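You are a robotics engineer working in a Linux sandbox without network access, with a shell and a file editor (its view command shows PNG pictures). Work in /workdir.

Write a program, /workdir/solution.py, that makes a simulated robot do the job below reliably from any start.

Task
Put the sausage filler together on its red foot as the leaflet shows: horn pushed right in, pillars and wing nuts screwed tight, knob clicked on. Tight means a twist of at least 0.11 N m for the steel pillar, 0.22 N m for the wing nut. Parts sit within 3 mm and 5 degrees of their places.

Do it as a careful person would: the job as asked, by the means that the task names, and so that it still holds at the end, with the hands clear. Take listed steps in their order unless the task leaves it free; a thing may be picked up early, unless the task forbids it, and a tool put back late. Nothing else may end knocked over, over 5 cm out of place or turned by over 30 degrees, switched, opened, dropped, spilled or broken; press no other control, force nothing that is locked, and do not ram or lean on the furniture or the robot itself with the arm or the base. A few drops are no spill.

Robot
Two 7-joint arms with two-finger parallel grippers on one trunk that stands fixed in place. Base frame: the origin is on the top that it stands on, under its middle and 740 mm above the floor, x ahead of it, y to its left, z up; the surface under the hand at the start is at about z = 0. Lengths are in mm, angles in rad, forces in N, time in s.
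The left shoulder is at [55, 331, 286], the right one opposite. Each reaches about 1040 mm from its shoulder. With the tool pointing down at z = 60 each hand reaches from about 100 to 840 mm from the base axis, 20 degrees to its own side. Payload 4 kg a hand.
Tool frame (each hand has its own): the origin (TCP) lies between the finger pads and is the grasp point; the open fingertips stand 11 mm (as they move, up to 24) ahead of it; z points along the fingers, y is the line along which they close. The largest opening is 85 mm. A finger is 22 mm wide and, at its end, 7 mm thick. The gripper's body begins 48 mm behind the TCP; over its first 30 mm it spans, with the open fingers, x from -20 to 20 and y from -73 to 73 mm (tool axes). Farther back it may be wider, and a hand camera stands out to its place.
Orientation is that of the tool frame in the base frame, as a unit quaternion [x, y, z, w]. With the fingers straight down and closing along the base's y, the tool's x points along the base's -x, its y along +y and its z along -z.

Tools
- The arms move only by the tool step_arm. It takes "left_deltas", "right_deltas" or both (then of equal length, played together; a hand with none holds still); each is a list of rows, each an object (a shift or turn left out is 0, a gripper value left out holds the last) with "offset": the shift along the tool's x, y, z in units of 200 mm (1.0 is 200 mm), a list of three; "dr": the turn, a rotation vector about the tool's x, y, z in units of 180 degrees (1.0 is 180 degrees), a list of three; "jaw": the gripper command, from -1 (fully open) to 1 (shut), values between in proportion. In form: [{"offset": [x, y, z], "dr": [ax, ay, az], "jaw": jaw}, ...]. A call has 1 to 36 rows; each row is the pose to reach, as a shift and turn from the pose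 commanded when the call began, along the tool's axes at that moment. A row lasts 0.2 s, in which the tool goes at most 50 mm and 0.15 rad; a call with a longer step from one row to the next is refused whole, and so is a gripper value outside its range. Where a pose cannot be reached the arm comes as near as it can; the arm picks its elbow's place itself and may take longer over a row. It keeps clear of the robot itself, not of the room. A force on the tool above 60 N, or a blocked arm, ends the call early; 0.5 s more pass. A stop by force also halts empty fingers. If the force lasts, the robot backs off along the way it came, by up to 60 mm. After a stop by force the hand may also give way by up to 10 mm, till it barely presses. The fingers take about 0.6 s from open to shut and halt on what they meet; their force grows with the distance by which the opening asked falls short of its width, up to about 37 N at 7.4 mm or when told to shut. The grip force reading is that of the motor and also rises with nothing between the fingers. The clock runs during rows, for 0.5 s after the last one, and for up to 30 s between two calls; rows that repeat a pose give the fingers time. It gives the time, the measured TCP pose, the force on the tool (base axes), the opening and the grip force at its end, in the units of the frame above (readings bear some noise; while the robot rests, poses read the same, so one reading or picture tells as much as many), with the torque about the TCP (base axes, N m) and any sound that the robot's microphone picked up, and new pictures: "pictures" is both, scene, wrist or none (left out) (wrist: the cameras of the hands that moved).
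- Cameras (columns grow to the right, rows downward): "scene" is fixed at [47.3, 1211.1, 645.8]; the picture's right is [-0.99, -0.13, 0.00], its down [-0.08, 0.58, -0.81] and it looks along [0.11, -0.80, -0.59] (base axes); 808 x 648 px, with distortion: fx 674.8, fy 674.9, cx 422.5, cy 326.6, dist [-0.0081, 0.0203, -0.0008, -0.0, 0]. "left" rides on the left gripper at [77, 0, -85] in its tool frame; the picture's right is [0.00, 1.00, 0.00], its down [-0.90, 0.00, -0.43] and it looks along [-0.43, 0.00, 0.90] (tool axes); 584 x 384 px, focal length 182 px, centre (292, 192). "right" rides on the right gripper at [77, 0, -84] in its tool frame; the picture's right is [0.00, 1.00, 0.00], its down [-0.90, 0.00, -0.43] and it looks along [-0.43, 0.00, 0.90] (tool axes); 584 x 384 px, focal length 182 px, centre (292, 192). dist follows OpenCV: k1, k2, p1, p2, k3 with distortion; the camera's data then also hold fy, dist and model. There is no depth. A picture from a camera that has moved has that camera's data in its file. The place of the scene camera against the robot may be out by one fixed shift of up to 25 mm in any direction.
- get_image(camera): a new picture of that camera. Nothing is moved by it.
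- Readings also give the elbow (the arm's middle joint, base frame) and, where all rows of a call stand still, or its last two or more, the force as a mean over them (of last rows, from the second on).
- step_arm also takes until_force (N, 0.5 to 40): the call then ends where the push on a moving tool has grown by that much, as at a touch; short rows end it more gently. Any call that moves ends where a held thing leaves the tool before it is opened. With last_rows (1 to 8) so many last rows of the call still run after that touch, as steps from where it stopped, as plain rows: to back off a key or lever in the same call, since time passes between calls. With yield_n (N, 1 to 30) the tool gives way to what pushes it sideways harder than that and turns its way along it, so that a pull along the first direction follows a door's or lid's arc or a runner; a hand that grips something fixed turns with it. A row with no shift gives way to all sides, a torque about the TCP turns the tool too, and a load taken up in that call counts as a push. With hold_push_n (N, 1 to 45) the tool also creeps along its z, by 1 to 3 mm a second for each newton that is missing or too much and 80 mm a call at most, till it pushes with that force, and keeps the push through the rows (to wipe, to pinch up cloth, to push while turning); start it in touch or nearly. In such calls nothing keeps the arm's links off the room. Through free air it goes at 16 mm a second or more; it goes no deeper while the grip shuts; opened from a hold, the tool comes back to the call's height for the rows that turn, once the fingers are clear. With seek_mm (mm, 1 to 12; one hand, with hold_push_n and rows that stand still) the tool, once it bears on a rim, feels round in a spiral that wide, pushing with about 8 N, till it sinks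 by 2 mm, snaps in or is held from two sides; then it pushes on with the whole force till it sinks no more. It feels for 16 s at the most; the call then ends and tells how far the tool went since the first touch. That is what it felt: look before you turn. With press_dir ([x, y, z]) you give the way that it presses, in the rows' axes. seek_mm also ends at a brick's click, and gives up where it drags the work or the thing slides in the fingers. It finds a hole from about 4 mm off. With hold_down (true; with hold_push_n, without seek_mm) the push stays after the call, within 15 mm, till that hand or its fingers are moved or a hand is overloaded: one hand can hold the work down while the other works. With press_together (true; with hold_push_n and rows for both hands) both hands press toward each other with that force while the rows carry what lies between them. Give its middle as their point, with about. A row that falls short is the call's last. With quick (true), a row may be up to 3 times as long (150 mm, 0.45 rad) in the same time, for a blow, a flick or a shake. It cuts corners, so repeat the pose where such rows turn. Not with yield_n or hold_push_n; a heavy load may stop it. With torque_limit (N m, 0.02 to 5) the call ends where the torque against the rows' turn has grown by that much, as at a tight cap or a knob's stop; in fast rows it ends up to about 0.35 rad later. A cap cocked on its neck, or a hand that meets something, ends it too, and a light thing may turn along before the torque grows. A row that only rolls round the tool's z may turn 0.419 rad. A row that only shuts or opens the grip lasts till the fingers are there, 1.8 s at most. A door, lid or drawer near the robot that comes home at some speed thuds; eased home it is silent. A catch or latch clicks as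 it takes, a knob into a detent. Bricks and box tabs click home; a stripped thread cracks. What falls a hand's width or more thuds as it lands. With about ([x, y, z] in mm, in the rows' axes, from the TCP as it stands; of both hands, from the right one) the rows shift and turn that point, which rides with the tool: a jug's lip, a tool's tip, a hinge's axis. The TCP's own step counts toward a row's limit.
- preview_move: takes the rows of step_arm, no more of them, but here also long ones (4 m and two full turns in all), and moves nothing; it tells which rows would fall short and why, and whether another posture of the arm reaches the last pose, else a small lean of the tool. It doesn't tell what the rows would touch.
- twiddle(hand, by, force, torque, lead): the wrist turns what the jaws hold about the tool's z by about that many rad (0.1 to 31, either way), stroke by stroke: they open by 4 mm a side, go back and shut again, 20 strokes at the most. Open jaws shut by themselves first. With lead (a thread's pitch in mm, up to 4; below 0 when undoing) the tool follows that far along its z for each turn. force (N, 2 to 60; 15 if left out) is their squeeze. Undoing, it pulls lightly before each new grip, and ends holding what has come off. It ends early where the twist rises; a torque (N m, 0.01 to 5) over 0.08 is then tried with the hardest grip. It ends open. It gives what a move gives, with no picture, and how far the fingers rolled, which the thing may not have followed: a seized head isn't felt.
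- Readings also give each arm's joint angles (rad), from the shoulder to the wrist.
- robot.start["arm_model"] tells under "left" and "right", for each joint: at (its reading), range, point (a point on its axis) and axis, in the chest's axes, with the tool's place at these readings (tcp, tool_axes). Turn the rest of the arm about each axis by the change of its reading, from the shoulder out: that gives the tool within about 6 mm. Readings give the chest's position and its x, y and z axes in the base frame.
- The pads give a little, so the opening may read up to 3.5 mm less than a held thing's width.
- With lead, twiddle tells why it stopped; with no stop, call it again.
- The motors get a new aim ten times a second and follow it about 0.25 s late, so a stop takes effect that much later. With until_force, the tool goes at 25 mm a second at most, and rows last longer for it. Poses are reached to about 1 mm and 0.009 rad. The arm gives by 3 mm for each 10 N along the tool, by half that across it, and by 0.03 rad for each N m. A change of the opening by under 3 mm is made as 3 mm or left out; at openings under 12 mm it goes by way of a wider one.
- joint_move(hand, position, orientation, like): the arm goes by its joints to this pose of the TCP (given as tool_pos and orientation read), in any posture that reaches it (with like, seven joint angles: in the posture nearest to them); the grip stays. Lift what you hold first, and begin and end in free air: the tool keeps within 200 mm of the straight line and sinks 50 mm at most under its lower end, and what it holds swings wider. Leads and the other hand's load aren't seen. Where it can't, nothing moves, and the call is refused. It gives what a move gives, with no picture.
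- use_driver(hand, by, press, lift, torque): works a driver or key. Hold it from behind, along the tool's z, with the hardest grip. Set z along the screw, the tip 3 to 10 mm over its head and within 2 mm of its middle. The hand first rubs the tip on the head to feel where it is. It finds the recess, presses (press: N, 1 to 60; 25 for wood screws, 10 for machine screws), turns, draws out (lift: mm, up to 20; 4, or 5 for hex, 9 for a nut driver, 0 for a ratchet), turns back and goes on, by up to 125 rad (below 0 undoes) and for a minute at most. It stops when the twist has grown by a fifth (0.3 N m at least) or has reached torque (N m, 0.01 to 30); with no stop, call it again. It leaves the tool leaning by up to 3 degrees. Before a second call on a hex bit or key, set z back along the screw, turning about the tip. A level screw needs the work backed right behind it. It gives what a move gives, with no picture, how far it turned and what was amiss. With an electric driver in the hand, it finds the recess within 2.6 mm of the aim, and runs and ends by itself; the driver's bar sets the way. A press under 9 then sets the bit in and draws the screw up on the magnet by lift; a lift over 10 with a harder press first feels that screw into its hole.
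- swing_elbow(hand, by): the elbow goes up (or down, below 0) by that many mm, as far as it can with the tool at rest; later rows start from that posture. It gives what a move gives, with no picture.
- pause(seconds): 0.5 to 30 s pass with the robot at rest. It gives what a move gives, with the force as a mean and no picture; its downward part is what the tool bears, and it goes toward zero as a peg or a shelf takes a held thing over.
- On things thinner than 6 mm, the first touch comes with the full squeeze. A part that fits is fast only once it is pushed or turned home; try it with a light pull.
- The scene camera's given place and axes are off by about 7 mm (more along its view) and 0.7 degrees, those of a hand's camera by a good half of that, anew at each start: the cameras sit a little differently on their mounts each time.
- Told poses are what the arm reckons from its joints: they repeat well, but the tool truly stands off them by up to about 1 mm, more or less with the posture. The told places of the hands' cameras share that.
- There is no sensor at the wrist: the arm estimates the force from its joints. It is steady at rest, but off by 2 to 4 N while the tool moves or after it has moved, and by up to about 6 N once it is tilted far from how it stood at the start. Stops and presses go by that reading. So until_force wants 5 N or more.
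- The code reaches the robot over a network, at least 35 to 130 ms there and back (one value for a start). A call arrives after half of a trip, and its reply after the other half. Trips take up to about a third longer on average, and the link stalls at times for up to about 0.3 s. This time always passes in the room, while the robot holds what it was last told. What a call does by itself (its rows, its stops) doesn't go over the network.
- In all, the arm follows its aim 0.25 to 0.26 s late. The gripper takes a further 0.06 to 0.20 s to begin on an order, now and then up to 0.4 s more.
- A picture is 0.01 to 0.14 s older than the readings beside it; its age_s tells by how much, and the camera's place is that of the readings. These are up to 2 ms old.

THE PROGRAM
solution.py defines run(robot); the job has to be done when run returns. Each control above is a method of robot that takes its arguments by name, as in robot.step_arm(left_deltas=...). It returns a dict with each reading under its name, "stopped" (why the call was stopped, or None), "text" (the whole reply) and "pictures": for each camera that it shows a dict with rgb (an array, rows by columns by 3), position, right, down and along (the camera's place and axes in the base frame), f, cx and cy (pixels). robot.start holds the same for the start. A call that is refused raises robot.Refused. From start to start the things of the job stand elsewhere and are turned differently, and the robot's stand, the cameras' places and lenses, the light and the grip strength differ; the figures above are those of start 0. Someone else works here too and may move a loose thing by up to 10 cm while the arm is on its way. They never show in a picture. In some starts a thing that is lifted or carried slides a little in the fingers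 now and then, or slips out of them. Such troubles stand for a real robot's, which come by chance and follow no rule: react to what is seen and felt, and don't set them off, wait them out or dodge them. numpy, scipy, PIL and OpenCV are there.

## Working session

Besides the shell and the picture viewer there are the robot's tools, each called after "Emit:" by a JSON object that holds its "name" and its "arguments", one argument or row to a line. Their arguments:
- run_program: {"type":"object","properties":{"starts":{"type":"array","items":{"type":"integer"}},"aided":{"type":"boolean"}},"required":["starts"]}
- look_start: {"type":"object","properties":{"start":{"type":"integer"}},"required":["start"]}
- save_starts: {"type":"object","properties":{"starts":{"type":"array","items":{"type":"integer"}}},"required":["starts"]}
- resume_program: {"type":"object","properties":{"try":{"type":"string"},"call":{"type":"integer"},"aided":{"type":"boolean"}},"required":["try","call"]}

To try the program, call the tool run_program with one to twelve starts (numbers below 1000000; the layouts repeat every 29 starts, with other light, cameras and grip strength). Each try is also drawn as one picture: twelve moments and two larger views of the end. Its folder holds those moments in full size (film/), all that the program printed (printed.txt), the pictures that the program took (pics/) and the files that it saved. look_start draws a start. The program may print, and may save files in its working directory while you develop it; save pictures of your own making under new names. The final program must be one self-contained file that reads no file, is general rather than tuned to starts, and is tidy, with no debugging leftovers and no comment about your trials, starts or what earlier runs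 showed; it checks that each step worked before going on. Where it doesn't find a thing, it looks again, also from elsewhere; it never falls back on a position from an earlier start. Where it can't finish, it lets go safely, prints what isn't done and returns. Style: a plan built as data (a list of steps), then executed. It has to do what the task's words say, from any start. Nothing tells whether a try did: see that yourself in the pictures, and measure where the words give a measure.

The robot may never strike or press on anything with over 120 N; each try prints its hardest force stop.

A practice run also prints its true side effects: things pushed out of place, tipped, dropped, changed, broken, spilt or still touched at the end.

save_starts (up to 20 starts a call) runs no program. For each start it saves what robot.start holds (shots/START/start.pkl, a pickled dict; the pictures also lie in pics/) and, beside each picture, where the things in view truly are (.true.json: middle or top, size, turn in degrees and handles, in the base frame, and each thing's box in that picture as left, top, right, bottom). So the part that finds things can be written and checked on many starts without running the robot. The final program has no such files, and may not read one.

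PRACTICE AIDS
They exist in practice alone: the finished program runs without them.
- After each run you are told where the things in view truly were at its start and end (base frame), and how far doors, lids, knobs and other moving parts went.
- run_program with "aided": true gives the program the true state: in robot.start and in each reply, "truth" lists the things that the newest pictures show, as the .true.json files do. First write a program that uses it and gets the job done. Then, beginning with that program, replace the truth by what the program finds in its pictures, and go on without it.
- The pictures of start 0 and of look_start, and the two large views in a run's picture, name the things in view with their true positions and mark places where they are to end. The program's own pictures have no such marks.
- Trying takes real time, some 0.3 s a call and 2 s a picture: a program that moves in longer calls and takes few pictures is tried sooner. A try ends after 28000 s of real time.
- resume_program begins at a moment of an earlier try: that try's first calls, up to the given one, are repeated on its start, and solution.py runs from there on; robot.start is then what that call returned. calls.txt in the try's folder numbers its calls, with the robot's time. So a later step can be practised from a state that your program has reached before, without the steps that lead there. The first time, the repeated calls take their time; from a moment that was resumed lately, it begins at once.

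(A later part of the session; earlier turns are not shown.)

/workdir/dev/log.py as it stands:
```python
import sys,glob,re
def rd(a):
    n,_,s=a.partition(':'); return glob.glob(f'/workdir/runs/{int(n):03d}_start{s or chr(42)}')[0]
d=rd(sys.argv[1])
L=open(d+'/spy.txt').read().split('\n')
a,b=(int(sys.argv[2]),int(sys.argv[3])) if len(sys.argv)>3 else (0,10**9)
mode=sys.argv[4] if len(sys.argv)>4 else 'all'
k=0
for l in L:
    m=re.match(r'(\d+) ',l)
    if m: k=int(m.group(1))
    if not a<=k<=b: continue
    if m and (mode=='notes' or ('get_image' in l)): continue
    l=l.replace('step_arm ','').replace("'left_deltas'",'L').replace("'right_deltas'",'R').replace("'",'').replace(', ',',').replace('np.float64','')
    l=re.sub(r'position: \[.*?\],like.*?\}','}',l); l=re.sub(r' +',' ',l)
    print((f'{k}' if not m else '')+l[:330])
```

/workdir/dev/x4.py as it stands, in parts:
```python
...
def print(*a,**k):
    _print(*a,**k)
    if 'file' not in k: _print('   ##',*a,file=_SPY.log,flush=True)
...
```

```bash
cd /workdir; sed -n 341,395p runs/051_start92/spy.txt | grep -v get_image | sed -e "s/'like'.*'orientation[^}]*}/}/" | cut -c1-330; sed -n 555,600p runs/051_start92/spy.txt | grep -v get_image | sed -e "s/'like'.*'orientation[^}]*}/}/" | cut -c1-250 | tail -18
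```

```text
   # fit pillar n=1 sup=0.47 moved [-0.14 -0.3  -0.54] err [ 0.28 -0.06 -0.34] yaw -46.4/45.0 tilt 0.2/0 z0 [30.0, 175.0]
   ## pillar: done
   # =========== STEP 3 ring at spy call 224
   # > take ring left tilt 7 fits True [ 163.12 -336.47    0.  ]->[ 310.23 -229.76   55.  ]
225 634.6 step_arm {'left_deltas': 2} p=[310.1, -168.1, 226.2] F=[-0.7, -1.0, 0.8] T=[0.12, -0.06, 0.02] w=85.2 g=0.1 q=0.79,0.73,-0.65,1.18,0.43,1.35,1.54 
226 joint_move REFUSED it found no way there; nothing moved {'like': [1.4, 0.84, 0.0, 0.9, 0.05, 1.28, -0.36], 'position': [186.02, -319.73, 206.87]}
227 641.4 step_arm {'left_deltas': 31} p=[198.0, -309.4, 208.2] F=[-0.8, -1.2, -1.1] T=[0.19, 0.07, 0.07] w=85.2 g=0.1 q=1.29,0.84,-0.20,0.91,0.21,1.29,-0.30 left hand out of reach, approached as far as the arm can: row 30 (row 30: the arm would meet the other arm; short by 9.0 mm and 0.07 rad)
   ## ring: the left arm was held up at [ 198. -309.  208.]
   # > recover 
228 642.2 step_arm {'left_deltas': 1} p=[198.0, -309.3, 208.0] F=[-0.9, -1.2, -1.2] T=[0.2, 0.07, 0.07] w=85.2 g=0.1 q=1.29,0.84,-0.20,0.91,0.21,1.29,-0.30 
   # > look_round 
   # > circle 
229 643.0 step_arm {'left_deltas': 2} p=[198.0, -309.3, 209.0] F=[-1.0, -1.4, -1.3] T=[0.18, 0.01, 0.03] w=85.2 g=0.1 q=1.29,0.84,-0.20,0.91,0.20,1.30,-0.30 left hand out of reach, approached as far as the arm can: row 1 (row 1: the arm would meet the other arm; short by 27.0 mm and 0.0 rad)
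230 643.8 step_arm {'left_deltas': 2} p=[198.0, -309.3, 209.0] F=[-1.0, -1.3, -1.4] T=[0.15, 0.01, 0.03] w=85.2 g=0.0 q=1.29,0.84,-0.20,0.91,0.20,1.30,-0.30 left hand out of reach, approached as far as the arm can: row 1 (row 1: the arm would meet the other arm; short by 27.0 mm and 0.0 rad)
231 joint_move REFUSED it found no way there; nothing moved {'like': [1.38, 0.81, 0.0, 0.77, 0.04, 1.45, -0.21], 'position': [198.0, -309.3, 263.69]}
232 646.8 step_arm {'left_deltas': 29} p=[199.2, -310.5, 228.3] F=[-0.6, -0.1, 0.3] T=[0.05, 0.15, 0.06] w=85.2 g=0.0 q=1.30,0.83,-0.20,0.86,0.19,1.35,-0.34 left hand out of reach, approached as far as the arm can: row 12 (row 12: the arm would meet the other arm; short by 4.0 mm and 0.0 rad)
   ## ring: the left arm was held up at [ 199. -310.  228.]
   # > recover 
233 647.6 step_arm {'left_deltas': 1} p=[199.2, -310.4, 228.2] F=[-0.7, -0.1, 0.2] T=[0.05, 0.14, 0.05] w=85.2 g=0.2 q=1.30,0.83,-0.20,0.86,0.19,1.35,-0.34 
   # > look_round 
   # > circle 
234 648.4 step_arm {'left_deltas': 1} p=[199.2, -310.4, 228.2] F=[-0.7, 0.0, 0.2] T=[0.02, 0.13, 0.05] w=85.2 g=0.0 q=1.30,0.83,-0.20,0.86,0.19,1.35,-0.34 left hand out of reach, approached as far as the arm can: row 1 (row 1: the arm would meet the other arm; short by 35.0 mm and 0.0 rad)
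235 649.1 step_arm {'left_deltas': 1} p=[199.2, -310.4, 228.2] F=[-0.6, -0.1, 0.2] T=[0.05, 0.14, 0.04] w=85.2 g=0.1 q=1.30,0.83,-0.20,0.86,0.19,1.35,-0.34 left hand out of reach, approached as far as the arm can: row 1 (row 1: the arm would meet the other arm; short by 35.0 mm and 0.0 rad)
236 joint_move REFUSED it found no way there; nothing moved {'like': [1.37, 0.81, 0.0, 0.77, 0.04, 1.44, -0.26], 'position': [199.2, -310.4, 263.41]}
237 654.0 step_arm {'left_deltas': 29} p=[198.3, -310.7, 249.7] F=[-0.4, -0.5, 1.2] T=[-0.03, 0.19, 0.03] w=85.2 g=0.1 q=1.31,0.83,-0.19,0.81,0.19,1.41,-0.36 left hand out of reach, approached as far as the arm can: row 21 (row 21: the arm would meet the other arm; short by 4.0 mm and 0.0 rad)
238 657.5 joint_move {'hand': 'left', } p=[598.9, 219.5, 316.9] F=[-0.6, -0.9, 0.5] T=[-0.11, 0.04, 0.07] w=85.2 g=0.1 q=0.21,0.55,0.01,1.08,0.02,1.45,-0.17 
239 661.2 joint_move {'hand': 'left', } p=[309.1, 679.6, 359.7] F=[-1.0, -0.3, 0.2] T=[0.06, 0.0, 0.1] w=85.2 g=0.1 q=-0.96,0.28,-0.01,1.36,0.00,1.50,0.01 
240 668.6 joint_move {'hand': 'right', } p=[328.5, -299.2, 210.6] F=[0.9, 0.9, 1.2] T=[-0.28, 0.09, 0.05] w=85.2 g=0.1 q=-0.00,0.04,-0.12,2.16,0.01,0.94,-2.30 
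242 673.8 joint_move {'hand': 'right', } p=[328.3, -299.5, 210.4] F=[-1.8, 1.2, 1.1] T=[-0.24, -0.26, -0.13] w=85.2 g=0.1 q=-0.05,0.04,-0.16,2.16,0.01,0.94,-0.80 
244 679.2 joint_move {'hand': 'right', } p=[328.3, -299.2, 209.7] F=[-0.3, 2.3, -0.2] T=[-0.46, -0.01, 0.02] w=85.2 g=0.1 q=-0.10,0.05,-0.22,2.16,0.01,0.94,0.79 
246 680.3 step_arm {'right_deltas': 1} p=[328.5, -299.4, 218.5] F=[-1.7, 2.2, -0.9] T=[-0.53, -0.11, -0.03] w=85.2 g=0.1 q=-0.10,0.03,-0.22,2.14,0.01,0.96,0.79 
247 685.4 joint_move {'hand': 'right', } p=[328.4, -299.2, 210.4] F=[-0.6, 1.1, 1.7] T=[-0.27, -0.16, 0.05] w=85.2 g=0.0 q=0.05,0.04,-0.07,2.16,0.01,0.94,2.29 
   # confirm ring n=4 sup=0.75 moved [0.26 0.04 0.  ] err [0.39 0.57 0.  ] yaw -0.0/77.0 tilt 0.0/0 z0 [0.0, 8.0]
   # confirm piston n=4 sup=0.70 moved [-0.42 -0.9   0.  ] err [-0.4  -0.53  0.  ] yaw -0.0/-49.0 tilt 0.0/0 z0 [0.0, 132.0]
   # truth {'name': 'orange seal ring', 'centre': [163.0, -337.0, 4.0], 'size': [60.0, 60.0, 8.0], 'yaw': 77.0, 'tilt': 0, 'foot_top_z': [0.0, 8.0]}
   # > take ring left tilt 7 fits True [ 163.39 -336.43    0.  ]->[ 310.23 -229.76   55.  ]
249 696.1 joint_move {'hand': 'right', } p=[310.4, -680.5, 359.7] F=[0.7, 0.4, 1.0] T=[-0.14, 0.09, -0.05] w=85.2 g=0.1 q=-0.93,0.28,0.03,1.36,-0.01,1.50,0.02 
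250 701.0 joint_move {'hand': 'left', } p=[601.1, 212.6, 321.0] F=[0.2, 0.1, -0.5] T=[-0.06, 0.29, 0.12] w=85.2 g=0.1 q=0.21,0.55,-0.02,1.06,0.03,1.47,1.39 
251 joint_move REFUSED it found no way there; nothing moved {'like': [1.4, 0.83, 0.0, 0.77, 0.05, 1.43, 2.79], 'position': [186.28, -319.69, 257.59]}
252 707.5 step_arm {'left_deltas': 29} p=[195.7, -313.5, 257.0] F=[0.5, -0.6, 0.2] T=[0.04, 0.32, 0.22] w=85.2 g=0.0 q=1.21,0.87,-0.52,0.77,0.46,1.47,2.58 left hand out of reach, approached as far as the arm can: row 29 (row 29: the arm would meet the other arm; short by 12.0 mm and 0.035 rad)
   # confirm ring n=1 sup=0.75 moved [-2.88 -1.05  0.  ] err [-2.49 -0.48  0.  ] yaw -60.0/77.0 tilt 0.0/0 z0 [0.0, 8.0]
   # confirm piston n=1 sup=0.56 moved [-2.42 -0.75  0.  ] err [-2.83 -1.29  0.  ] yaw -0.0/-49.0 tilt 0.0/0 z0 [0.0, 132.0]
254 708.8 step_arm {'left_deltas': 1} p=[195.2, -314.2, 257.6] F=[0.6, -0.3, 0.0] T=[0.02, 0.41, 0.0] w=16.8 g=0.0 q=1.21,0.87,-0.52,0.77,0.46,1.46,2.58 left hand out of reach, approached as far as the arm can: row 1 (row 1: the arm would meet the other arm; short by 13.0 mm and 0.035 rad)
255 709.7 step_arm {'left_deltas': 1} p=[185.7, -319.5, 256.4] F=[-0.5, -0.5, 0.6] T=[0.04, 0.08, 0.14] w=16.8 g=0.0 q=1.23,0.88,-0.52,0.75,0.46,1.48,2.61 
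256 710.5 step_arm {'left_deltas': 36, 'until_force': 9} p=[185.0, -319.8, 256.6] F=[-0.7, -0.4, 0.6] T=[0.04, 0.1, 0.14] w=16.8 g=0.1 q=1.23,0.88,-0.52,0.75,0.46,1.47,2.60 left hand out of reach, approached as far as the arm can: row 1 (row 1: the arm would meet the other arm; short by 4.0 mm and 0.0 rad)
257 step_arm REFUSED row 1 steps farther than a row can; nothing moved {}
   ## ring: step_arm was refused: row 1 steps farther than a row can; nothing moved
   # > recover 
258 711.7 step_arm {'left_deltas': 1} p=[185.0, -319.8, 256.6] F=[-0.7, -0.4, 0.5] T=[0.04, 0.1, 0.14] w=28.8 g=0.1 q=1.23,0.88,-0.52,0.75,0.46,1.47,2.60 
   # > look_round 
   # truth {'name': 'orange seal ring', 'centre': [163.0, -337.0, 4.0], 'size': [60.0, 60.0, 8.0], 'yaw': 77.0, 'tilt': 0, 'foot_top_z': [0.0, 8.0]}
   # > take ring left tilt 15 fits False [ 163.48 -336.54    0.  ]->[200.   -99.76   0.  ]
388 1065.8 joint_move {'hand': 'right', } p=[310.0, -679.8, 359.7] F=[2.2, 3.4, -0.3] T=[-0.63, 0.32, 0.12] w=85.2 g=0.1 q=-0.94,0.28,0.02,1.36,-0.01,1.50,0.01 
389 1070.4 joint_move {'hand': 'left', } p=[611.5, 205.3, 319.3] F=[-0.6, 1.0, 0.7] T=[-0.29, 0.16, 0.02] w=85.2 g=0.0 q=0.19,0.54,0.01,1.09,-0.07,1.40,-1.29 
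390 joint_move REFUSED it found no way there; nothing moved {'like': [1.32, 0.8, 0.0, 0.84, -0.13, 1.28, -2.61], 'position': [190.78, -343.59, 260.15]}
391 1076.8 step_arm {'left_deltas': 29} p=[198.9, -343.5, 262.1] F=[1.9, -0.1, -0.5] T=[0.02, 0.6, -0.02] w=85.2 g=0.0 q=1.32,0.80,0.02,0.83,-0.15,1.29,-2.59 left hand out of reach, approached as far as the arm can: row 29 (row 29: the arm would meet
   # confirm ring n=1 sup=0.72 moved [-0.99 -0.17  0.  ] err [-0.51  0.29  0.  ] yaw -105.0/77.0 tilt 0.0/0 z0 [0.0, 8.0]
   # confirm barrel n=1 sup=0.68 moved [-0.72  0.7   0.  ] err [-2.17  0.17  0.  ] yaw -0.0/4.0 tilt 0.0/0 z0 [0.0, 90.0]
   # confirm piston n=1 sup=0.58 moved [-0.29  0.03  0.  ] err [-0.61 -0.18  0.  ] yaw -0.0/-49.0 tilt 0.0/0 z0 [0.0, 132.0]
393 1078.6 step_arm {'left_deltas': 1} p=[198.0, -343.3, 262.2] F=[1.1, -0.3, 0.0] T=[0.01, 0.3, -0.07] w=17.2 g=0.1 q=1.32,0.80,0.02,0.83,-0.15,1.29,-2.59 left hand out of reach, approached as far as the arm can: row 1 (row 1: the arm would meet the
394 1079.3 step_arm {'left_deltas': 1} p=[190.5, -344.2, 262.1] F=[1.4, -1.3, 0.7] T=[-0.06, 0.37, 0.15] w=17.2 g=0.0 q=1.33,0.80,0.02,0.84,-0.15,1.28,-2.60 
395 1087.1 step_arm {'left_deltas': 36, 'until_force': 9} p=[188.6, -343.2, 82.0] F=[0.2, -0.7, 1.2] T=[0.07, 0.06, 0.17] w=17.2 g=0.1 q=1.31,0.94,-0.02,1.14,-0.15,0.83,-2.54 
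396 1087.9 step_arm {'left_deltas': 1, 'until_force': 9} p=[189.8, -343.8, 76.9] F=[-0.2, -0.1, 0.9] T=[-0.2, 0.34, 0.4] w=17.2 g=0.0 q=1.31,0.95,-0.02,1.13,-0.15,0.84,-2.54 
   # feel False short [ 0.   -0.04 -0.24] 
397 1088.6 step_arm {'left_deltas': 1} p=[189.9, -344.0, 73.0] F=[0.6, -0.5, 1.2] T=[0.04, 0.09, 0.23] w=17.2 g=0.1 q=1.31,0.95,-0.02,1.15,-0.15,0.82,-2.54 
   # confirm ring n=1 sup=0.70 moved [ 0.79 -0.46  0.  ] err [ 0.28 -0.17  0.  ] yaw -105.0/77.0 tilt 0.0/0 z0 [0.0, 8.0]
399 1091.1 step_arm {'left_deltas': 9, 'until_force': 9} p=[190.6, -343.7, 32.2] F=[0.6, 0.8, 1.2] T=[-0.2, 0.18, 0.14] w=17.2 g=0.0 q=1.31,1.01,-0.02,1.17,-0.16,0.74,-2.52 
   # feel False short [0.02 0.52 0.06] 
```

```bash
cd /workdir; python3 dev/log.py 51:102 205 262 | cut -c1-260
```

```text
205 # fit pillar n=1 sup=0.53 moved [ 0.74 -0.27 -0.18] err [ 0.4 -0.17 0.02] yaw 102.2/-166.0 tilt 1.3/0 z0 [30.0,175.0]
205 ## pillar: done
205 # =========== STEP 3 ring at spy call 205
205 # > take ring left tilt 30 fits False [ 176.34 -432.32 0. ]->[200. -30.1 0. ]
206 626.3 {R: 1} p=[309.0,-118.2,212.2] F=[0.7,-1.0,-0.9] T=[0.23,0.03,0.13] w=84.8 g=0.1 q=1.36,0.19,0.78,2.04,-0.16,0.98,-0.82 
207 630.9 joint_move {hand: right,like: [-0.12454916598955743,0.22053960855231036,-0.0,1.6857795850116115,-0.002508237403905992,1.23440594867647,-0.4119999999999998],position: [446.5038804145203,-377.5369851973125,283.05098568166994],orientation: [0.9641192435
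208 634.5 joint_move {hand: right,like: [-0.9499999999999995,0.27955573095107134,-0.0,1.356329433274495,-1.1245596459146467e-18,1.5057074893642268,-2.993261604771712e-16],position: [310.2237284694701,-679.6686670594306,360.0],orientation: [0.8892927216231683,-
209 638.8 joint_move {hand: left,like: [0.16459014933974825,0.5886841887574702,0.0,1.0514661949989523,-0.1531755556420376,1.2847173252800665,0.32173911650060016],position: [658.7744516518324,184.66630127880157,314.8651397994965],orientation: [0.965316238474337
210 643.1 joint_move {hand: left,like: [1.2790263987733455,0.8964601380612389,0.0,0.7455853828395969,-0.3054830620884584,1.063404830323216,0.6434782330012004],position: [204.8123657494274,-435.016013915926,257.80673968420433],orientation: [-0.5880183863281625,
211 # confirm ring n=1 sup=0.81 moved [-0.22 -0.38 0. ] err [-0.88 -0.7 0. ] yaw -105.0/-103.0 tilt 0.0/0 z0 [0.0,8.0]
212 644.5 {L: 1} p=[204.2,-435.5,258.0] F=[-0.7,0.8,1.2] T=[-0.08,0.07,0.1] w=17.2 g=0.1 q=1.27,0.90,-0.04,0.73,-0.26,1.07,0.62 
213 652.3 {L: 36,until_force: 9} p=[205.3,-436.0,81.0] F=[-1.9,-0.5,-0.3] T=[-0.02,-0.05,0.31] w=17.2 g=0.1 q=1.24,1.05,-0.09,1.01,-0.32,0.65,0.78 
214 653.1 {L: 1,until_force: 9} p=[204.8,-435.5,78.3] F=[-0.6,-0.1,-0.6] T=[-0.18,0.04,0.13] w=17.2 g=0.0 q=1.24,1.06,-0.09,1.00,-0.32,0.66,0.78 
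214 # feel False short [ 0.2 -0.11 1.05] 
215 653.9 {L: 1} p=[203.9,-434.9,73.0] F=[0.1,0.7,0.2] T=[-0.09,0.12,0.03] w=17.2 g=0.0 q=1.24,1.06,-0.09,1.01,-0.32,0.64,0.78 
216 # confirm ring n=1 sup=0.77 moved [0.39 0.61 0. ] err [-0.48 -0.09 0. ] yaw -105.0/-103.0 tilt 0.0/0 z0 [0.0,8.0]
217 656.5 {L: 9,until_force: 9} p=[205.3,-434.9,32.5] F=[1.4,0.6,1.7] T=[-0.05,0.33,0.04] w=17.2 g=0.1 q=1.23,1.12,-0.11,1.02,-0.32,0.58,0.81 
217 # feel False short [ 0.31 -0.12 0.25] 
218 658.0 {L: 1} p=[203.9,-435.0,27.7] F=[-2.4,0.2,0.1] T=[-0.15,-0.17,0.19] w=17.2 g=0.0 q=1.23,1.13,-0.12,1.03,-0.32,0.56,0.81 
219 659.8 {L: 1} p=[204.4,-435.7,29.2] F=[-1.8,-1.6,1.7] T=[-0.17,0.22,0.0] w=3.2 g=24.9 q=1.22,1.13,-0.13,1.02,-0.32,0.57,0.82 
219 # > set_down 
219 # > carry_over 
220 661.5 {L: 5} p=[204.1,-435.4,212.9] F=[-3.9,-0.2,-0.3] T=[-0.07,-0.3,0.26] w=3.2 g=24.8 q=1.26,0.92,-0.04,0.85,-0.30,0.94,0.68 
221 666.0 joint_move {hand: left,like: [0.7743446212148236,0.34418627291464166,0.0,1.9303206647542157,-0.6507119840704432,0.9829440520322432,1.9831031957850587],position: [222.57522291050665,-47.4060985940593,210.88051981095694],orientation: [-0.36940809336603
222 674.1 {L: 34,until_force: 9} p=[222.3,-48.3,45.2] F=[-0.5,0.3,0.3] T=[-0.18,0.14,0.12] w=3.2 g=25.8 q=0.63,0.72,-0.20,2.08,-0.88,0.53,2.39 
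222 # feel False short [-0.28 -0.89 0. ] [199.67 -31.08 15.99]
222 # > see_cargo 
223 # fit ring n=1 sup=0.58 moved [-0.42 -0.15 0.3 ] err [ 0.09 0.81 -0.98] yaw -134.9/-131.0 tilt 0.5/1 z0 [16.0,25.0]
223 # fit ring n=1 sup=0.56 moved [-0.35 -0.17 0.64] err [ 0.16 0.78 -0.65] yaw -135.0/-131.0 tilt 0.9/1 z0 [16.0,25.0]
223 # fit ring n=1 sup=0.57 moved [-0.39 -0.19 5.47] err [ 0.12 0.76 -0.81] yaw -134.9/-131.0 tilt 1.4/1 z0 [16.0,25.0]
223 # fit ring n=1 sup=0.48 moved [-0.54 -0.42 4.04] err [-0.03 0.53 -7.25] yaw -135.0/-131.0 tilt 1.1/1 z0 [16.0,25.0]
224 677.0 {L: 24,until_force: 5} p=[222.7,-48.6,29.3] F=[-2.0,0.8,1.5] T=[-0.1,-0.14,0.17] w=3.2 g=25.3 q=0.61,0.76,-0.23,2.08,-0.90,0.49,2.43 stopped in row 11 (left hand): the force on the tool changed by as much as was asked; the commanded pose now lies on 
224 # feel True short [-0.15 -1.26 30.33] [199.68 -31.51 0.38]
224 # > let_go 
225 678.0 {L: 1} p=[222.6,-48.6,29.2] F=[-2.0,0.9,1.6] T=[-0.1,-0.14,0.18] w=16.8 g=0.1 q=0.61,0.77,-0.23,2.08,-0.90,0.49,2.43 
225 # > take ring left tilt 0 fits True [200. -30.1 0. ]->[ 309.55 -180.1 55. ]
226 684.4 {L: 5} p=[222.7,-48.5,211.4] F=[0.3,0.5,0.5] T=[-0.16,0.12,0.12] w=16.8 g=0.0 q=0.71,0.35,-0.08,1.93,-0.63,0.96,1.96 
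227 686.5 {L: 1} p=[222.6,-48.5,211.4] F=[0.3,0.5,0.4] T=[-0.18,0.12,0.11] w=85.2 g=0.1 q=0.71,0.35,-0.08,1.93,-0.63,0.96,1.96 
228 690.2 joint_move {hand: left,like: [1.1571186087981888,0.34449033012785135,0.0,1.78546016715504,-2.3826596126298262e-17,1.011642156306902,0.9372764935950072],position: [224.42191638672114,-44.200499045644506,205.23266297379],orientation: [-0.49999999999999
229 # confirm ring n=1 sup=0.82 moved [-0.68 -1.96 0. ] err [-0.68 -0.06 0. ] yaw -120.0/-131.0 tilt 0.0/0 z0 [0.0,8.0]
229 # confirm barrel n=1 sup=0.71 moved [-0.69 -0.57 0. ] err [-1.93 0.33 0. ] yaw -0.0/-128.0 tilt 0.0/0 z0 [0.0,90.0]
230 691.6 {L: 1} p=[224.4,-46.4,205.3] F=[-2.6,-0.9,1.2] T=[0.21,-0.41,0.15] w=17.2 g=0.0 q=1.19,0.35,0.04,1.78,-0.02,1.02,0.96 
231 697.4 {L: 26,until_force: 9} p=[223.5,-46.5,76.7] F=[-0.8,-2.6,0.1] T=[0.51,-0.07,0.23] w=17.2 g=0.1 q=1.17,0.56,0.01,1.95,-0.01,0.62,0.94 
231 # feel False short [-0.24 -0.34 0.32] 
232 698.1 {L: 1} p=[223.4,-46.0,71.7] F=[0.3,-1.3,-1.5] T=[0.28,0.1,0.15] w=17.2 g=0.1 q=1.16,0.58,0.01,1.95,-0.01,0.62,0.95 
233 # confirm ring n=1 sup=0.73 moved [0.11 0.29 0. ] err [-0.57 0.23 0. ] yaw -120.0/-131.0 tilt 0.0/0 z0 [0.0,8.0]
234 700.7 {L: 9,until_force: 9} p=[224.1,-45.6,31.8] F=[-3.2,0.4,0.1] T=[0.0,-0.42,0.12] w=17.2 g=0.0 q=1.16,0.66,0.01,1.98,-0.01,0.49,0.94 
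234 # feel False short [0.25 0.27 0.42] 
235 701.5 {L: 1} p=[224.3,-46.1,27.4] F=[-2.9,-0.2,0.8] T=[0.02,-0.4,0.19] w=17.2 g=0.1 q=1.16,0.68,0.00,1.98,-0.01,0.49,0.94 
236 702.5 {L: 1} p=[224.2,-46.1,27.3] F=[-2.9,-0.2,0.8] T=[0.02,-0.42,0.18] w=5.2 g=28.3 q=1.16,0.68,0.00,1.98,-0.01,0.49,0.94 
236 # > insert 
236 # > carry_over 
237 704.1 {L: 5} p=[223.1,-45.4,225.4] F=[-1.6,-0.4,-2.0] T=[-0.01,-0.2,0.19] w=5.2 g=27.3 q=1.17,0.32,0.02,1.74,-0.01,1.08,0.94 
238 707.0 joint_move {hand: left,like: [1.0680809982346195,0.6932799898149453,0.0,1.1164145522599942,0.000490766542513325,1.3338404535875674,0.2407277270543048],position: [336.79220235104,-172.82218165159605,225.19361747056675],orientation: [0.7933750245414116
238 # > let_go 
239 708.1 {L: 1} p=[335.0,-170.9,226.1] F=[-1.8,-2.2,-1.0] T=[0.38,-0.23,0.28] w=16.8 g=0.1 q=1.06,0.69,-0.01,1.12,0.01,1.33,0.25 
240 709.5 {L: 1} p=[334.9,-170.9,226.0] F=[-1.7,-2.3,-1.1] T=[0.39,-0.22,0.28] w=85.2 g=0.1 q=1.06,0.69,-0.01,1.12,0.01,1.33,0.25 
241 712.0 joint_move {hand: left,like: [1.1160513041100355,0.7036703602139343,0.0,1.2163119109055482,1.5263221123173658e-17,1.2216103824703106,-0.3307256862948715],position: [309.54763167000795,-180.1004990456446,189.20010899983993],orientation: [0.92389341289
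242 713.2 {L: 1} p=[310.3,-180.0,189.5] F=[-1.5,-1.8,-0.3] T=[0.36,-0.19,0.13] w=46.4 g=0.2 q=1.11,0.70,-0.01,1.21,0.01,1.22,-0.34 
243 717.0 {L: 16,until_force: 9} p=[308.9,-180.2,110.7] F=[-1.0,-1.0,-1.0] T=[0.19,-0.27,0.18] w=46.4 g=0.0 q=1.11,0.79,-0.01,1.32,0.01,1.03,-0.34 
243 # feel False short [-0.65 -0.1 -0.21] 
244 717.8 {L: 1} p=[309.6,-180.4,107.0] F=[-2.1,-0.6,0.2] T=[0.04,-0.37,0.16] w=46.4 g=0.1 q=1.10,0.79,-0.02,1.33,0.01,1.02,-0.33 
245 720.3 {L: 17,until_force: 8} p=[310.0,-180.3,95.8] F=[-1.1,-1.9,0.5] T=[0.2,-0.27,0.2] w=46.4 g=0.1 q=1.10,0.81,-0.02,1.34,0.01,0.99,-0.33 stopped in row 10 (left hand): the force on the tool changed by as much as was asked; the commanded pose now lies on 
245 # feel True short [ 0.45 -0.2 20.89] 
246 721.6 {L: 1} p=[309.0,-180.0,114.8] F=[-2.3,-1.7,-1.6] T=[0.25,-0.38,0.16] w=55.2 g=0.0 q=1.10,0.78,-0.02,1.32,0.01,1.03,-0.34 
247 722.4 {L: 1,until_force: 9} p=[310.2,-180.5,110.9] F=[-2.5,-1.1,-1.1] T=[0.16,-0.38,0.26] w=55.2 g=0.0 q=1.11,0.79,-0.01,1.32,0.01,1.03,-0.34 
247 # feel False short [ 0.65 -0.4 -0.01] 
248 723.1 {L: 1} p=[309.4,-180.0,106.9] F=[0.2,-1.5,0.3] T=[0.2,-0.01,0.15] w=55.2 g=0.0 q=1.11,0.79,-0.01,1.32,0.02,1.02,-0.34 
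249 726.9 {L: 16,until_force: 8} p=[309.5,-180.6,75.2] F=[-0.1,-3.5,0.8] T=[0.5,-0.06,0.3] w=55.2 g=0.1 q=1.10,0.84,-0.02,1.36,0.01,0.95,-0.34 
249 # feel False short [-0.05 -0.5 0.29] 
249 # > look_round 
249 # > circle 
250 728.5 {L: 4} p=[309.4,-180.0,211.7] F=[-2.1,-1.2,-1.7] T=[0.16,-0.35,0.19] w=55.2 g=0.1 q=1.10,0.68,-0.02,1.18,0.01,1.27,-0.34 
251 729.6 {L: 1} p=[309.3,-180.2,210.9] F=[-3.2,-2.2,-1.6] T=[0.24,-0.51,0.18] w=85.2 g=0.1 q=1.10,0.69,-0.02,1.18,0.01,1.27,-0.34 
252 737.9 joint_move {hand: left,like: [1.1,0.6865401188056092,0.0,1.1776700545503176,-6.438195217049635e-18,1.2773824802338667,2.3],position: [317.7045296855042,-176.0309874505915,210.4595416259918],orientation: [0.12884449429552458,0.9916648104524686,3.86886
254 743.1 joint_move {hand: left,like: [1.1,0.6865627801233428,0.0,1.1777285046348411,1.0523239023089747e-17,1.2773013688316093,0.8000000000000003],position: [317.7045296855042,-176.03098745059157,210.4290751950988],orientation: [-0.5816830894638834,0.81341550
256 748.5 joint_move {hand: left,like: [1.1,0.6865546713355198,0.0,1.177707592403126,-8.737670174766027e-19,1.2773303898511474,-0.8000000000000004],position: [317.7045296855042,-176.03098745059162,210.4399759934559],orientation: [0.9887710779360424,-0.14943813
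258 753.7 joint_move {hand: left,like: [1.1,0.6864818091291716,0.0,1.1775195499503062,1.7013698581619067e-17,1.2775912945103158,-2.299999999999999],position: [317.7045296855042,-176.0309874505915,210.5379688114774],orientation: [0.8253356149096785,0.5646424733
259 # confirm barrel n=4 sup=0.79 moved [ 0.69 -0.77 0. ] err [-1.24 -0.45 0. ] yaw -0.0/-128.0 tilt 0.0/0 z0 [0.0,90.0]
259 # confirm buffer n=4 sup=0.78 moved [0.44 0.65 0. ] err [-1.12 0.13 0. ] yaw -0.0/57.0 tilt 0.0/0 z0 [0.0,14.0]
259 # sightings ring [(-0.0,0.18,451,-6,4),(-0.0,0.18,131,-382,4),(-0.0,0.16,462,-180,4),(-0.0,0.16,459,-34,4)]
259 # search ring LOST
259 # truth {name: orange seal ring,centre: [285.0,-133.0,41.0],size: [60.0,60.0,8.0],yaw: 150.0,tilt: 111,foot_top_z: [1.0,82.0]}
259 ## ring: the ring is not to be felt on the spigot
259 # > recover 
260 755.3 {L: 1} p=[317.7,-175.9,210.3] F=[-1.4,-2.8,-0.3] T=[0.32,-0.24,0.17] w=85.2 g=0.1 q=1.11,0.69,0.03,1.18,-0.02,1.27,-2.28 
260 # > look_round 
260 # > circle 
261 769.2 joint_move {hand: left,like: [1.1,0.6860974213904971,0.0,1.1783322520835566,-6.148041536682464e-18,1.2771629801157396,2.3],position: [317.6300717745386,-175.88469555096327,210.51156640503405],orientation: [0.12884449429552458,0.9916648104524686,2.842
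```

```bash
cd /workdir; sed -i "s/l=re.sub(r'position: \\\\\[.\*?\\\\\],like.\*?\\\\}','}',l)/l=re.sub(r',like.*?\\\\}','}',l)/" dev/log.py; grep -n "like" dev/log.py; grep -n "left the tool\|thud\|##\|> take\|truth\|search" runs/051_start103/spy.txt | sed -e "s/'like'.*'orientation[^}]*}/}/" | cut -c1-250 | sed -n 14,70p
```

```text
15:    l=re.sub(r',like.*?\}','}',l); l=re.sub(r' +',' ',l)
117:   # search buffer (array([ 313., -385.,    7.]), 'err [-0.43 -0.32  0.  ] yaw -0.0/-137.0 tilt 0.0/0 z0 [0.0, 14.0]')
118:   # search knob (array([ 458., -494.,   16.]), 'err [-0.87  0.52 -0.5 ] yaw -0.0/149.0 tilt 0.0/0 z0 [0.0, 33.0]')
120:   # > take piston left tilt 7 fits False [ 196.01 -216.      0.  ]->[320.    40.73   0.  ]
152:   # > take horn left tilt 7 fits True [202.3  -41.18   0.14]->[ 221.09 -229.27   21.5 ]
195:   ## horn: done
197:   # > take crossbar right tilt 30 fits False [ 196.55 -349.7     0.  ]->[ 410.   -299.27    0.  ]
231:   # > take pillar right tilt 0 fits True [378.65 -83.91  16.  ]->[ 310.09 -291.27   30.  ]
253:160 366.3 step_arm {'right_deltas': 2} p=[378.5, -83.3, 206.1] F=[-0.4, 0.7, -1.5] T=[-0.02, -0.17, 0.1] w=0.0 g=20.6 q=0.64,0.33,-0.03,1.80,0.01,1.00,2.34 stopped in row 2 (right hand): the held thing left the tool; the commanded pose is now the
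254:   ## pillar: the part slipped out of the fingers
274:   # search pillar (array([378., -85.,  88.]), 'err [ 0.44 -0.09  0.2 ] yaw 11.7/-99.0 tilt 0.0/0 z0 [16.0, 161.0]')
275:   # truth {'name': 'steel pillar', 'centre': [319.0, -76.0, 88.0], 'size': [19.0, 20.0, 144.0], 'yaw': -99.0, 'tilt': 0, 'foot_top_z': [16.0, 161.0]}
276:   # truth {'name': 'steel pillar', 'centre': [378.0, -85.0, 88.0], 'size': [19.0, 20.0, 144.0], 'yaw': -99.0, 'tilt': 0, 'foot_top_z': [16.0, 161.0]}
277:   # > take pillar right tilt 0 fits True [319.07 -76.23  16.  ]->[ 310.09 -291.27   30.  ]
364:   ## pillar: done
366:   # > take pillar left tilt 0 fits True [377.94 -84.86  16.  ]->[ 310.09 -167.27   30.  ]
423:   ## pillar: done
425:   # > take ring right tilt 22 fits False [ 163.78 -447.18    0.  ]->[220.   -29.27   0.  ]
446:275 748.5 joint_move {'hand': 'right', } p=[222.2, -432.5, 320.1] F=[0.2, 0.5, -0.6] T=[-0.11, 0.03, -0.08] w=0.0 g=22.0 q=-0.62,0.00,-0.11,1.88,0.04,1.61,0.08 heard: thud | stopped (right hand): the held thing left the tool; the commanded pose i
447:   ## ring: the part slipped out of the fingers
464:   # search ring (array([ 236., -410.,    4.]), 'err [-0.43  0.66  0.  ] yaw -0.0/-89.0 tilt 0.0/180 z0 [0.0, 8.0]')
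465:   # truth {'name': 'orange seal ring', 'centre': [236.0, -411.0, 4.0], 'size': [60.0, 60.0, 8.0], 'yaw': -89.0, 'tilt': 180, 'foot_top_z': [0.0, 8.0]}
466:   # > take ring left tilt 22 fits False [ 235.57 -410.34    0.  ]->[220.   -29.27   0.  ]
500:   # > take ring left tilt 0 fits True [220.   -29.27   0.  ]->[ 310.09 -229.27   55.  ]
559:   ## ring: done
561:   # > take barrel left tilt 0 fits True [ 184.55 -135.94    0.  ]->[ 310.09 -229.27   63.  ]
578:350 916.4 step_arm {'left_deltas': 4} p=[183.3, -135.5, 261.8] F=[0.9, -0.9, 0.2] T=[0.02, 0.14, 0.02] w=11.7 g=2.9 q=1.32,0.45,0.01,1.43,-0.01,1.26,-1.31 stopped in row 4 (left hand): the held thing left the tool; the commanded pose is now the m
579:   ## barrel: the part slipped out of the fingers
589:352 921.9 joint_move {'hand': 'left', } p=[220.8, -29.1, 138.2] F=[0.3, -2.5, 0.8] T=[0.2, -0.1, -0.04] w=0.0 g=20.5 q=1.12,0.42,-0.04,1.94,0.02,0.79,0.14 heard: thud, thud
590:   ## barrel: the fingers are empty
610:   # search barrel LOST
611:   # truth {'name': 'steel barrel', 'centre': [184.0, -137.0, 45.0], 'size': [58.0, 58.0, 90.0], 'yaw': -112.0, 'tilt': 0, 'foot_top_z': [0.0, 90.0]}
683:   # search barrel LOST
753:   # search barrel (array([ 260., -672.,   29.]), 'err [  76.11 -534.56  -16.  ] yaw 0.9/-112.0 tilt 90.0/0 z0 [0.0, 90.0]')
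754:   # > take barrel right tilt 75 fits False [ 215.11 -672.25   29.  ]->[ 317.5  -518.24   29.  ]
769:   ## barrel: the grip on the barrel reads 0.0 mm
785:   # search barrel LOST
786:   # truth {'name': 'steel barrel', 'centre': [184.0, -137.0, 45.0], 'size': [58.0, 58.0, 90.0], 'yaw': -112.0, 'tilt': 0, 'foot_top_z': [0.0, 90.0]}
855:   # search barrel LOST
925:   # search barrel LOST
926:   ## barrel: no loose barrel is to be seen
940:   # search barrel LOST
941:   # truth {'name': 'steel barrel', 'centre': [184.0, -137.0, 45.0], 'size': [58.0, 58.0, 90.0], 'yaw': -112.0, 'tilt': 0, 'foot_top_z': [0.0, 90.0]}
1011:   # search barrel LOST
1081:   # search barrel (array([ 261., -672.,   29.]), 'err [  76.62 -534.62  -16.  ] yaw 1.0/-112.0 tilt 90.0/0 z0 [0.0, 90.0]')
1082:   # > take barrel right tilt 75 fits False [ 215.63 -672.44   29.  ]->[ 317.5  -518.24   29.  ]
1093:   ## barrel: the barrel is not where it was
1109:   # search barrel LOST
1110:   # truth {'name': 'steel barrel', 'centre': [184.0, -137.0, 45.0], 'size': [58.0, 58.0, 90.0], 'yaw': -112.0, 'tilt': 0, 'foot_top_z': [0.0, 90.0]}
1179:   # search barrel LOST
1249:   # search barrel LOST
1250:   ## barrel: no loose barrel is to be seen
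1264:   # search barrel LOST
1265:   # truth {'name': 'steel barrel', 'centre': [184.0, -137.0, 45.0], 'size': [58.0, 58.0, 90.0], 'yaw': -112.0, 'tilt': 0, 'foot_top_z': [0.0, 90.0]}
1335:   # search barrel LOST
1405:   # search barrel (array([ 260., -672.,   29.]), 'err [  76.3 -534.8  -16. ] yaw 1.3/-112.0 tilt 90.0/0 z0 [0.0, 90.0]')
1406:   # > take barrel right tilt 75 fits False [ 215.31 -672.82   29.  ]->[ 317.5  -518.24   29.  ]
1411:   ## barrel: the barrel is not where it was
```

View /workdir/runs/051_start103/film.png

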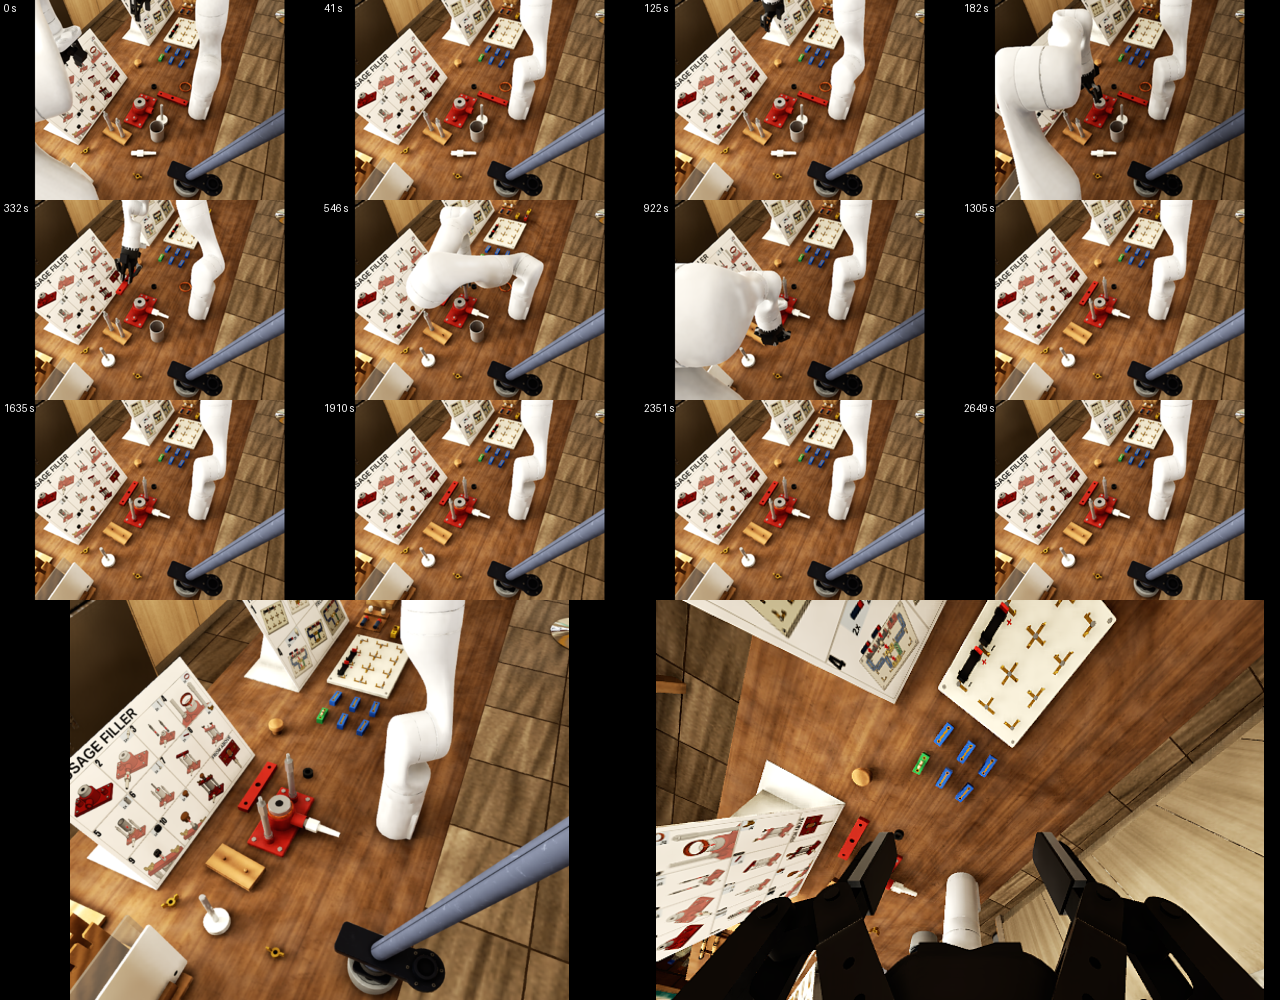

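```bash
cd /workdir; tail -32 runs/051_start89/spy.txt | sed -e "s/'like'.*'orientation[^}]*}/}/" | cut -c1-230; grep "##" runs/051_start89/spy.txt | tail -3; for d in runs/051_*; do echo $d $(stat -c %y $d/start.pkl | cut -c12-19) $(stat -c %y $d/spy.txt| cut -c12-19); done; free -m; cat /sys/fs/cgroup/memory.events /sys/fs/cgroup/memory.max /sys/fs/cgroup/memory.peak 2>/dev/null; df -h /workdir | tail -1
```

```text
   ## nut: done
   # =========== STEP 9 buffer at spy call 525
   # > take buffer right tilt 0 fits True [ 430.   -109.91    0.  ]->[ 311.01 -129.91  168.  ]
526 1211.5 step_arm {'right_deltas': 1} p=[310.7, -68.3, 244.7] F=[-0.5, 0.4, -1.9] T=[-0.19, -0.02, 0.06] w=85.1 g=0.0 q=0.84,0.20,0.04,1.85,-0.01,1.09,-0.10 
527 1219.5 joint_move {'hand': 'right', } p=[429.8, -109.2, 242.6] F=[-0.4, 0.7, -0.4] T=[-0.15, -0.08, 0.23] w=85.1 g=0.0 q=0.55,0.35,0.02,1.64,-0.01,1.15,-2.62 
528 None get_image {'camera': 'right'}   taken
   # confirm buffer n=1 sup=0.60 moved [-0.29 -0.26  0.  ] err [ 0.71 -1.17  0.  ] yaw 60.0/144.0 tilt 0.0/0 z0 [0.0, 14.0]
529 1220.9 step_arm {'right_deltas': 1} p=[430.4, -110.9, 242.6] F=[0.0, 1.4, -0.1] T=[-0.19, 0.05, 0.21] w=36.5 g=0.1 q=0.55,0.35,0.02,1.65,-0.01,1.15,-2.62 
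530 1228.2 step_arm {'right_deltas': 34, 'until_force': 9} p=[429.6, -110.0, 75.1] F=[0.6, -0.2, 1.7] T=[0.14, 0.09, 0.11] w=36.5 g=0.0 q=0.56,0.60,0.04,1.88,-0.03,0.66,-2.60 
   # feel False short [-0.11  0.17  0.36] 
531 1229.0 step_arm {'right_deltas': 1} p=[429.5, -109.7, 70.8] F=[1.0, 0.1, 1.9] T=[-0.04, 0.32, 0.23] w=36.5 g=0.1 q=0.56,0.61,0.04,1.89,-0.03,0.65,-2.60 
532 None get_image {'camera': 'right'}   taken
   # confirm buffer n=1 LOST err [ 26.71 -65.17   0.  ] yaw 60.0/138.0 tilt 0.0/0 z0 [0.0, 14.0]
   ## buffer: the buffer is not where it was
   # > recover 
533 1230.6 step_arm {'right_deltas': 1} p=[429.5, -109.7, 71.0] F=[0.9, -0.1, 2.0] T=[-0.03, 0.31, 0.24] w=40.5 g=0.1 q=0.56,0.61,0.04,1.89,-0.03,0.65,-2.60 
   # > look_round 
   # > circle 
534 1231.8 step_arm {'right_deltas': 3} p=[428.6, -110.7, 190.5] F=[0.2, 0.4, -1.0] T=[-0.11, 0.16, 0.03] w=40.5 g=0.1 q=0.56,0.40,0.03,1.75,-0.01,0.98,-2.62 
535 1233.0 step_arm {'right_deltas': 1} p=[428.2, -110.5, 189.6] F=[0.5, -0.4, -0.3] T=[0.1, 0.12, 0.08] w=84.7 g=0.0 q=0.56,0.40,0.03,1.75,-0.01,0.98,-2.62 
536 1234.7 joint_move {'hand': 'right', } p=[429.2, -109.4, 189.0] F=[0.0, 0.4, -0.2] T=[-0.2, -0.01, 0.16] w=84.7 g=0.2 q=0.53,0.41,-0.00,1.75,0.00,0.98,-2.30 
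537 None get_image {'camera': 'right'}   taken
538 1239.8 joint_move {'hand': 'right', } p=[429.6, -109.3, 189.1] F=[0.3, 0.8, 0.7] T=[-0.13, 0.09, 0.18] w=84.7 g=0.2 q=0.52,0.41,-0.02,1.74,0.01,0.99,-0.81 
539 None get_image {'camera': 'right'}   taken
540 1245.3 joint_move {'hand': 'right', } p=[429.8, -109.7, 189.2] F=[0.2, -0.9, 0.4] T=[0.17, 0.05, 0.1] w=84.7 g=0.2 q=0.53,0.41,-0.01,1.74,0.01,0.99,0.79 
541 None get_image {'camera': 'right'}   taken
542 1250.5 joint_move {'hand': 'right', } p=[429.7, -109.5, 189.1] F=[0.3, 0.4, 1.0] T=[-0.09, 0.18, 0.2] w=84.7 g=0.1 q=0.54,0.41,0.00,1.74,-0.00,0.99,2.30 
543 None get_image {'camera': 'right'}   taken
   # sightings buffer [(0.49, 0.79, 404, -45, 7), (0.18, 0.32, 241, -136, 23), (0.14, 0.78, 410, -47, 13), (0.1, 0.35, 216, -150, 23)]
   # search buffer (array([404., -45.,   7.]), 'err [ 1.32 -0.22  0.  ] yaw -0.0/138.0 tilt 0.0/0 z0 [0.0, 14.0]')
   # truth {'name': 'rubber buffer', 'centre': [403.0, -45.0, 7.0], 'size': [26.0, 26.0, 14.0], 'yaw': 138.0, 'tilt': 0, 'foot_top_z': [0.0, 14.0]}
   # > take buffer right tilt 0 fits True [404.32 -45.22   0.  ]->[ 311.01 -129.91  168.  ]
   ## nut: done
   ## nut: done
   ## buffer: the buffer is not where it was
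runs/051_start102 17:53:32 19:03:23
runs/051_start103 17:53:32 19:03:13
runs/051_start89 17:53:32 18:25:08
runs/051_start92 17:53:29 18:47:29
               total        used        free      shared  buff/cache   available
Mem:            3984         359        3602          13         257        3625
Swap:              0           0           0
/dev/vda        252G  7.9G   74G  10% /
```

```bash
cd /workdir; dmesg 2>&1 | grep -i -E "oom|killed" | tail -8; ls -la --time-style=full-iso runs/051_start102/r04[0-9]*.pkl | awk '{print $7}' | cut -c1-8 | sed -n '1p;$p'; python3 - <<'EOF'
import glob,os,time
for d in ('102','103','92'):
    fs=[(os.path.getmtime(f),os.path.basename(f)) for f in glob.glob(f'/workdir/runs/051_start{d}/r*.pkl')]
    t=os.path.getmtime('/workdir/runs/051_start89/spy.txt'); print(d,[n for m,n in sorted(fs) if abs(m-t)<20][-3:])
EOF
```

```text
18:14:16
18:17:02
102 ['r0835.pkl', 'r0837.pkl', 'r0839.pkl']
103 ['r0662.pkl', 'r0664.pkl', 'r0666.pkl']
92 []
```

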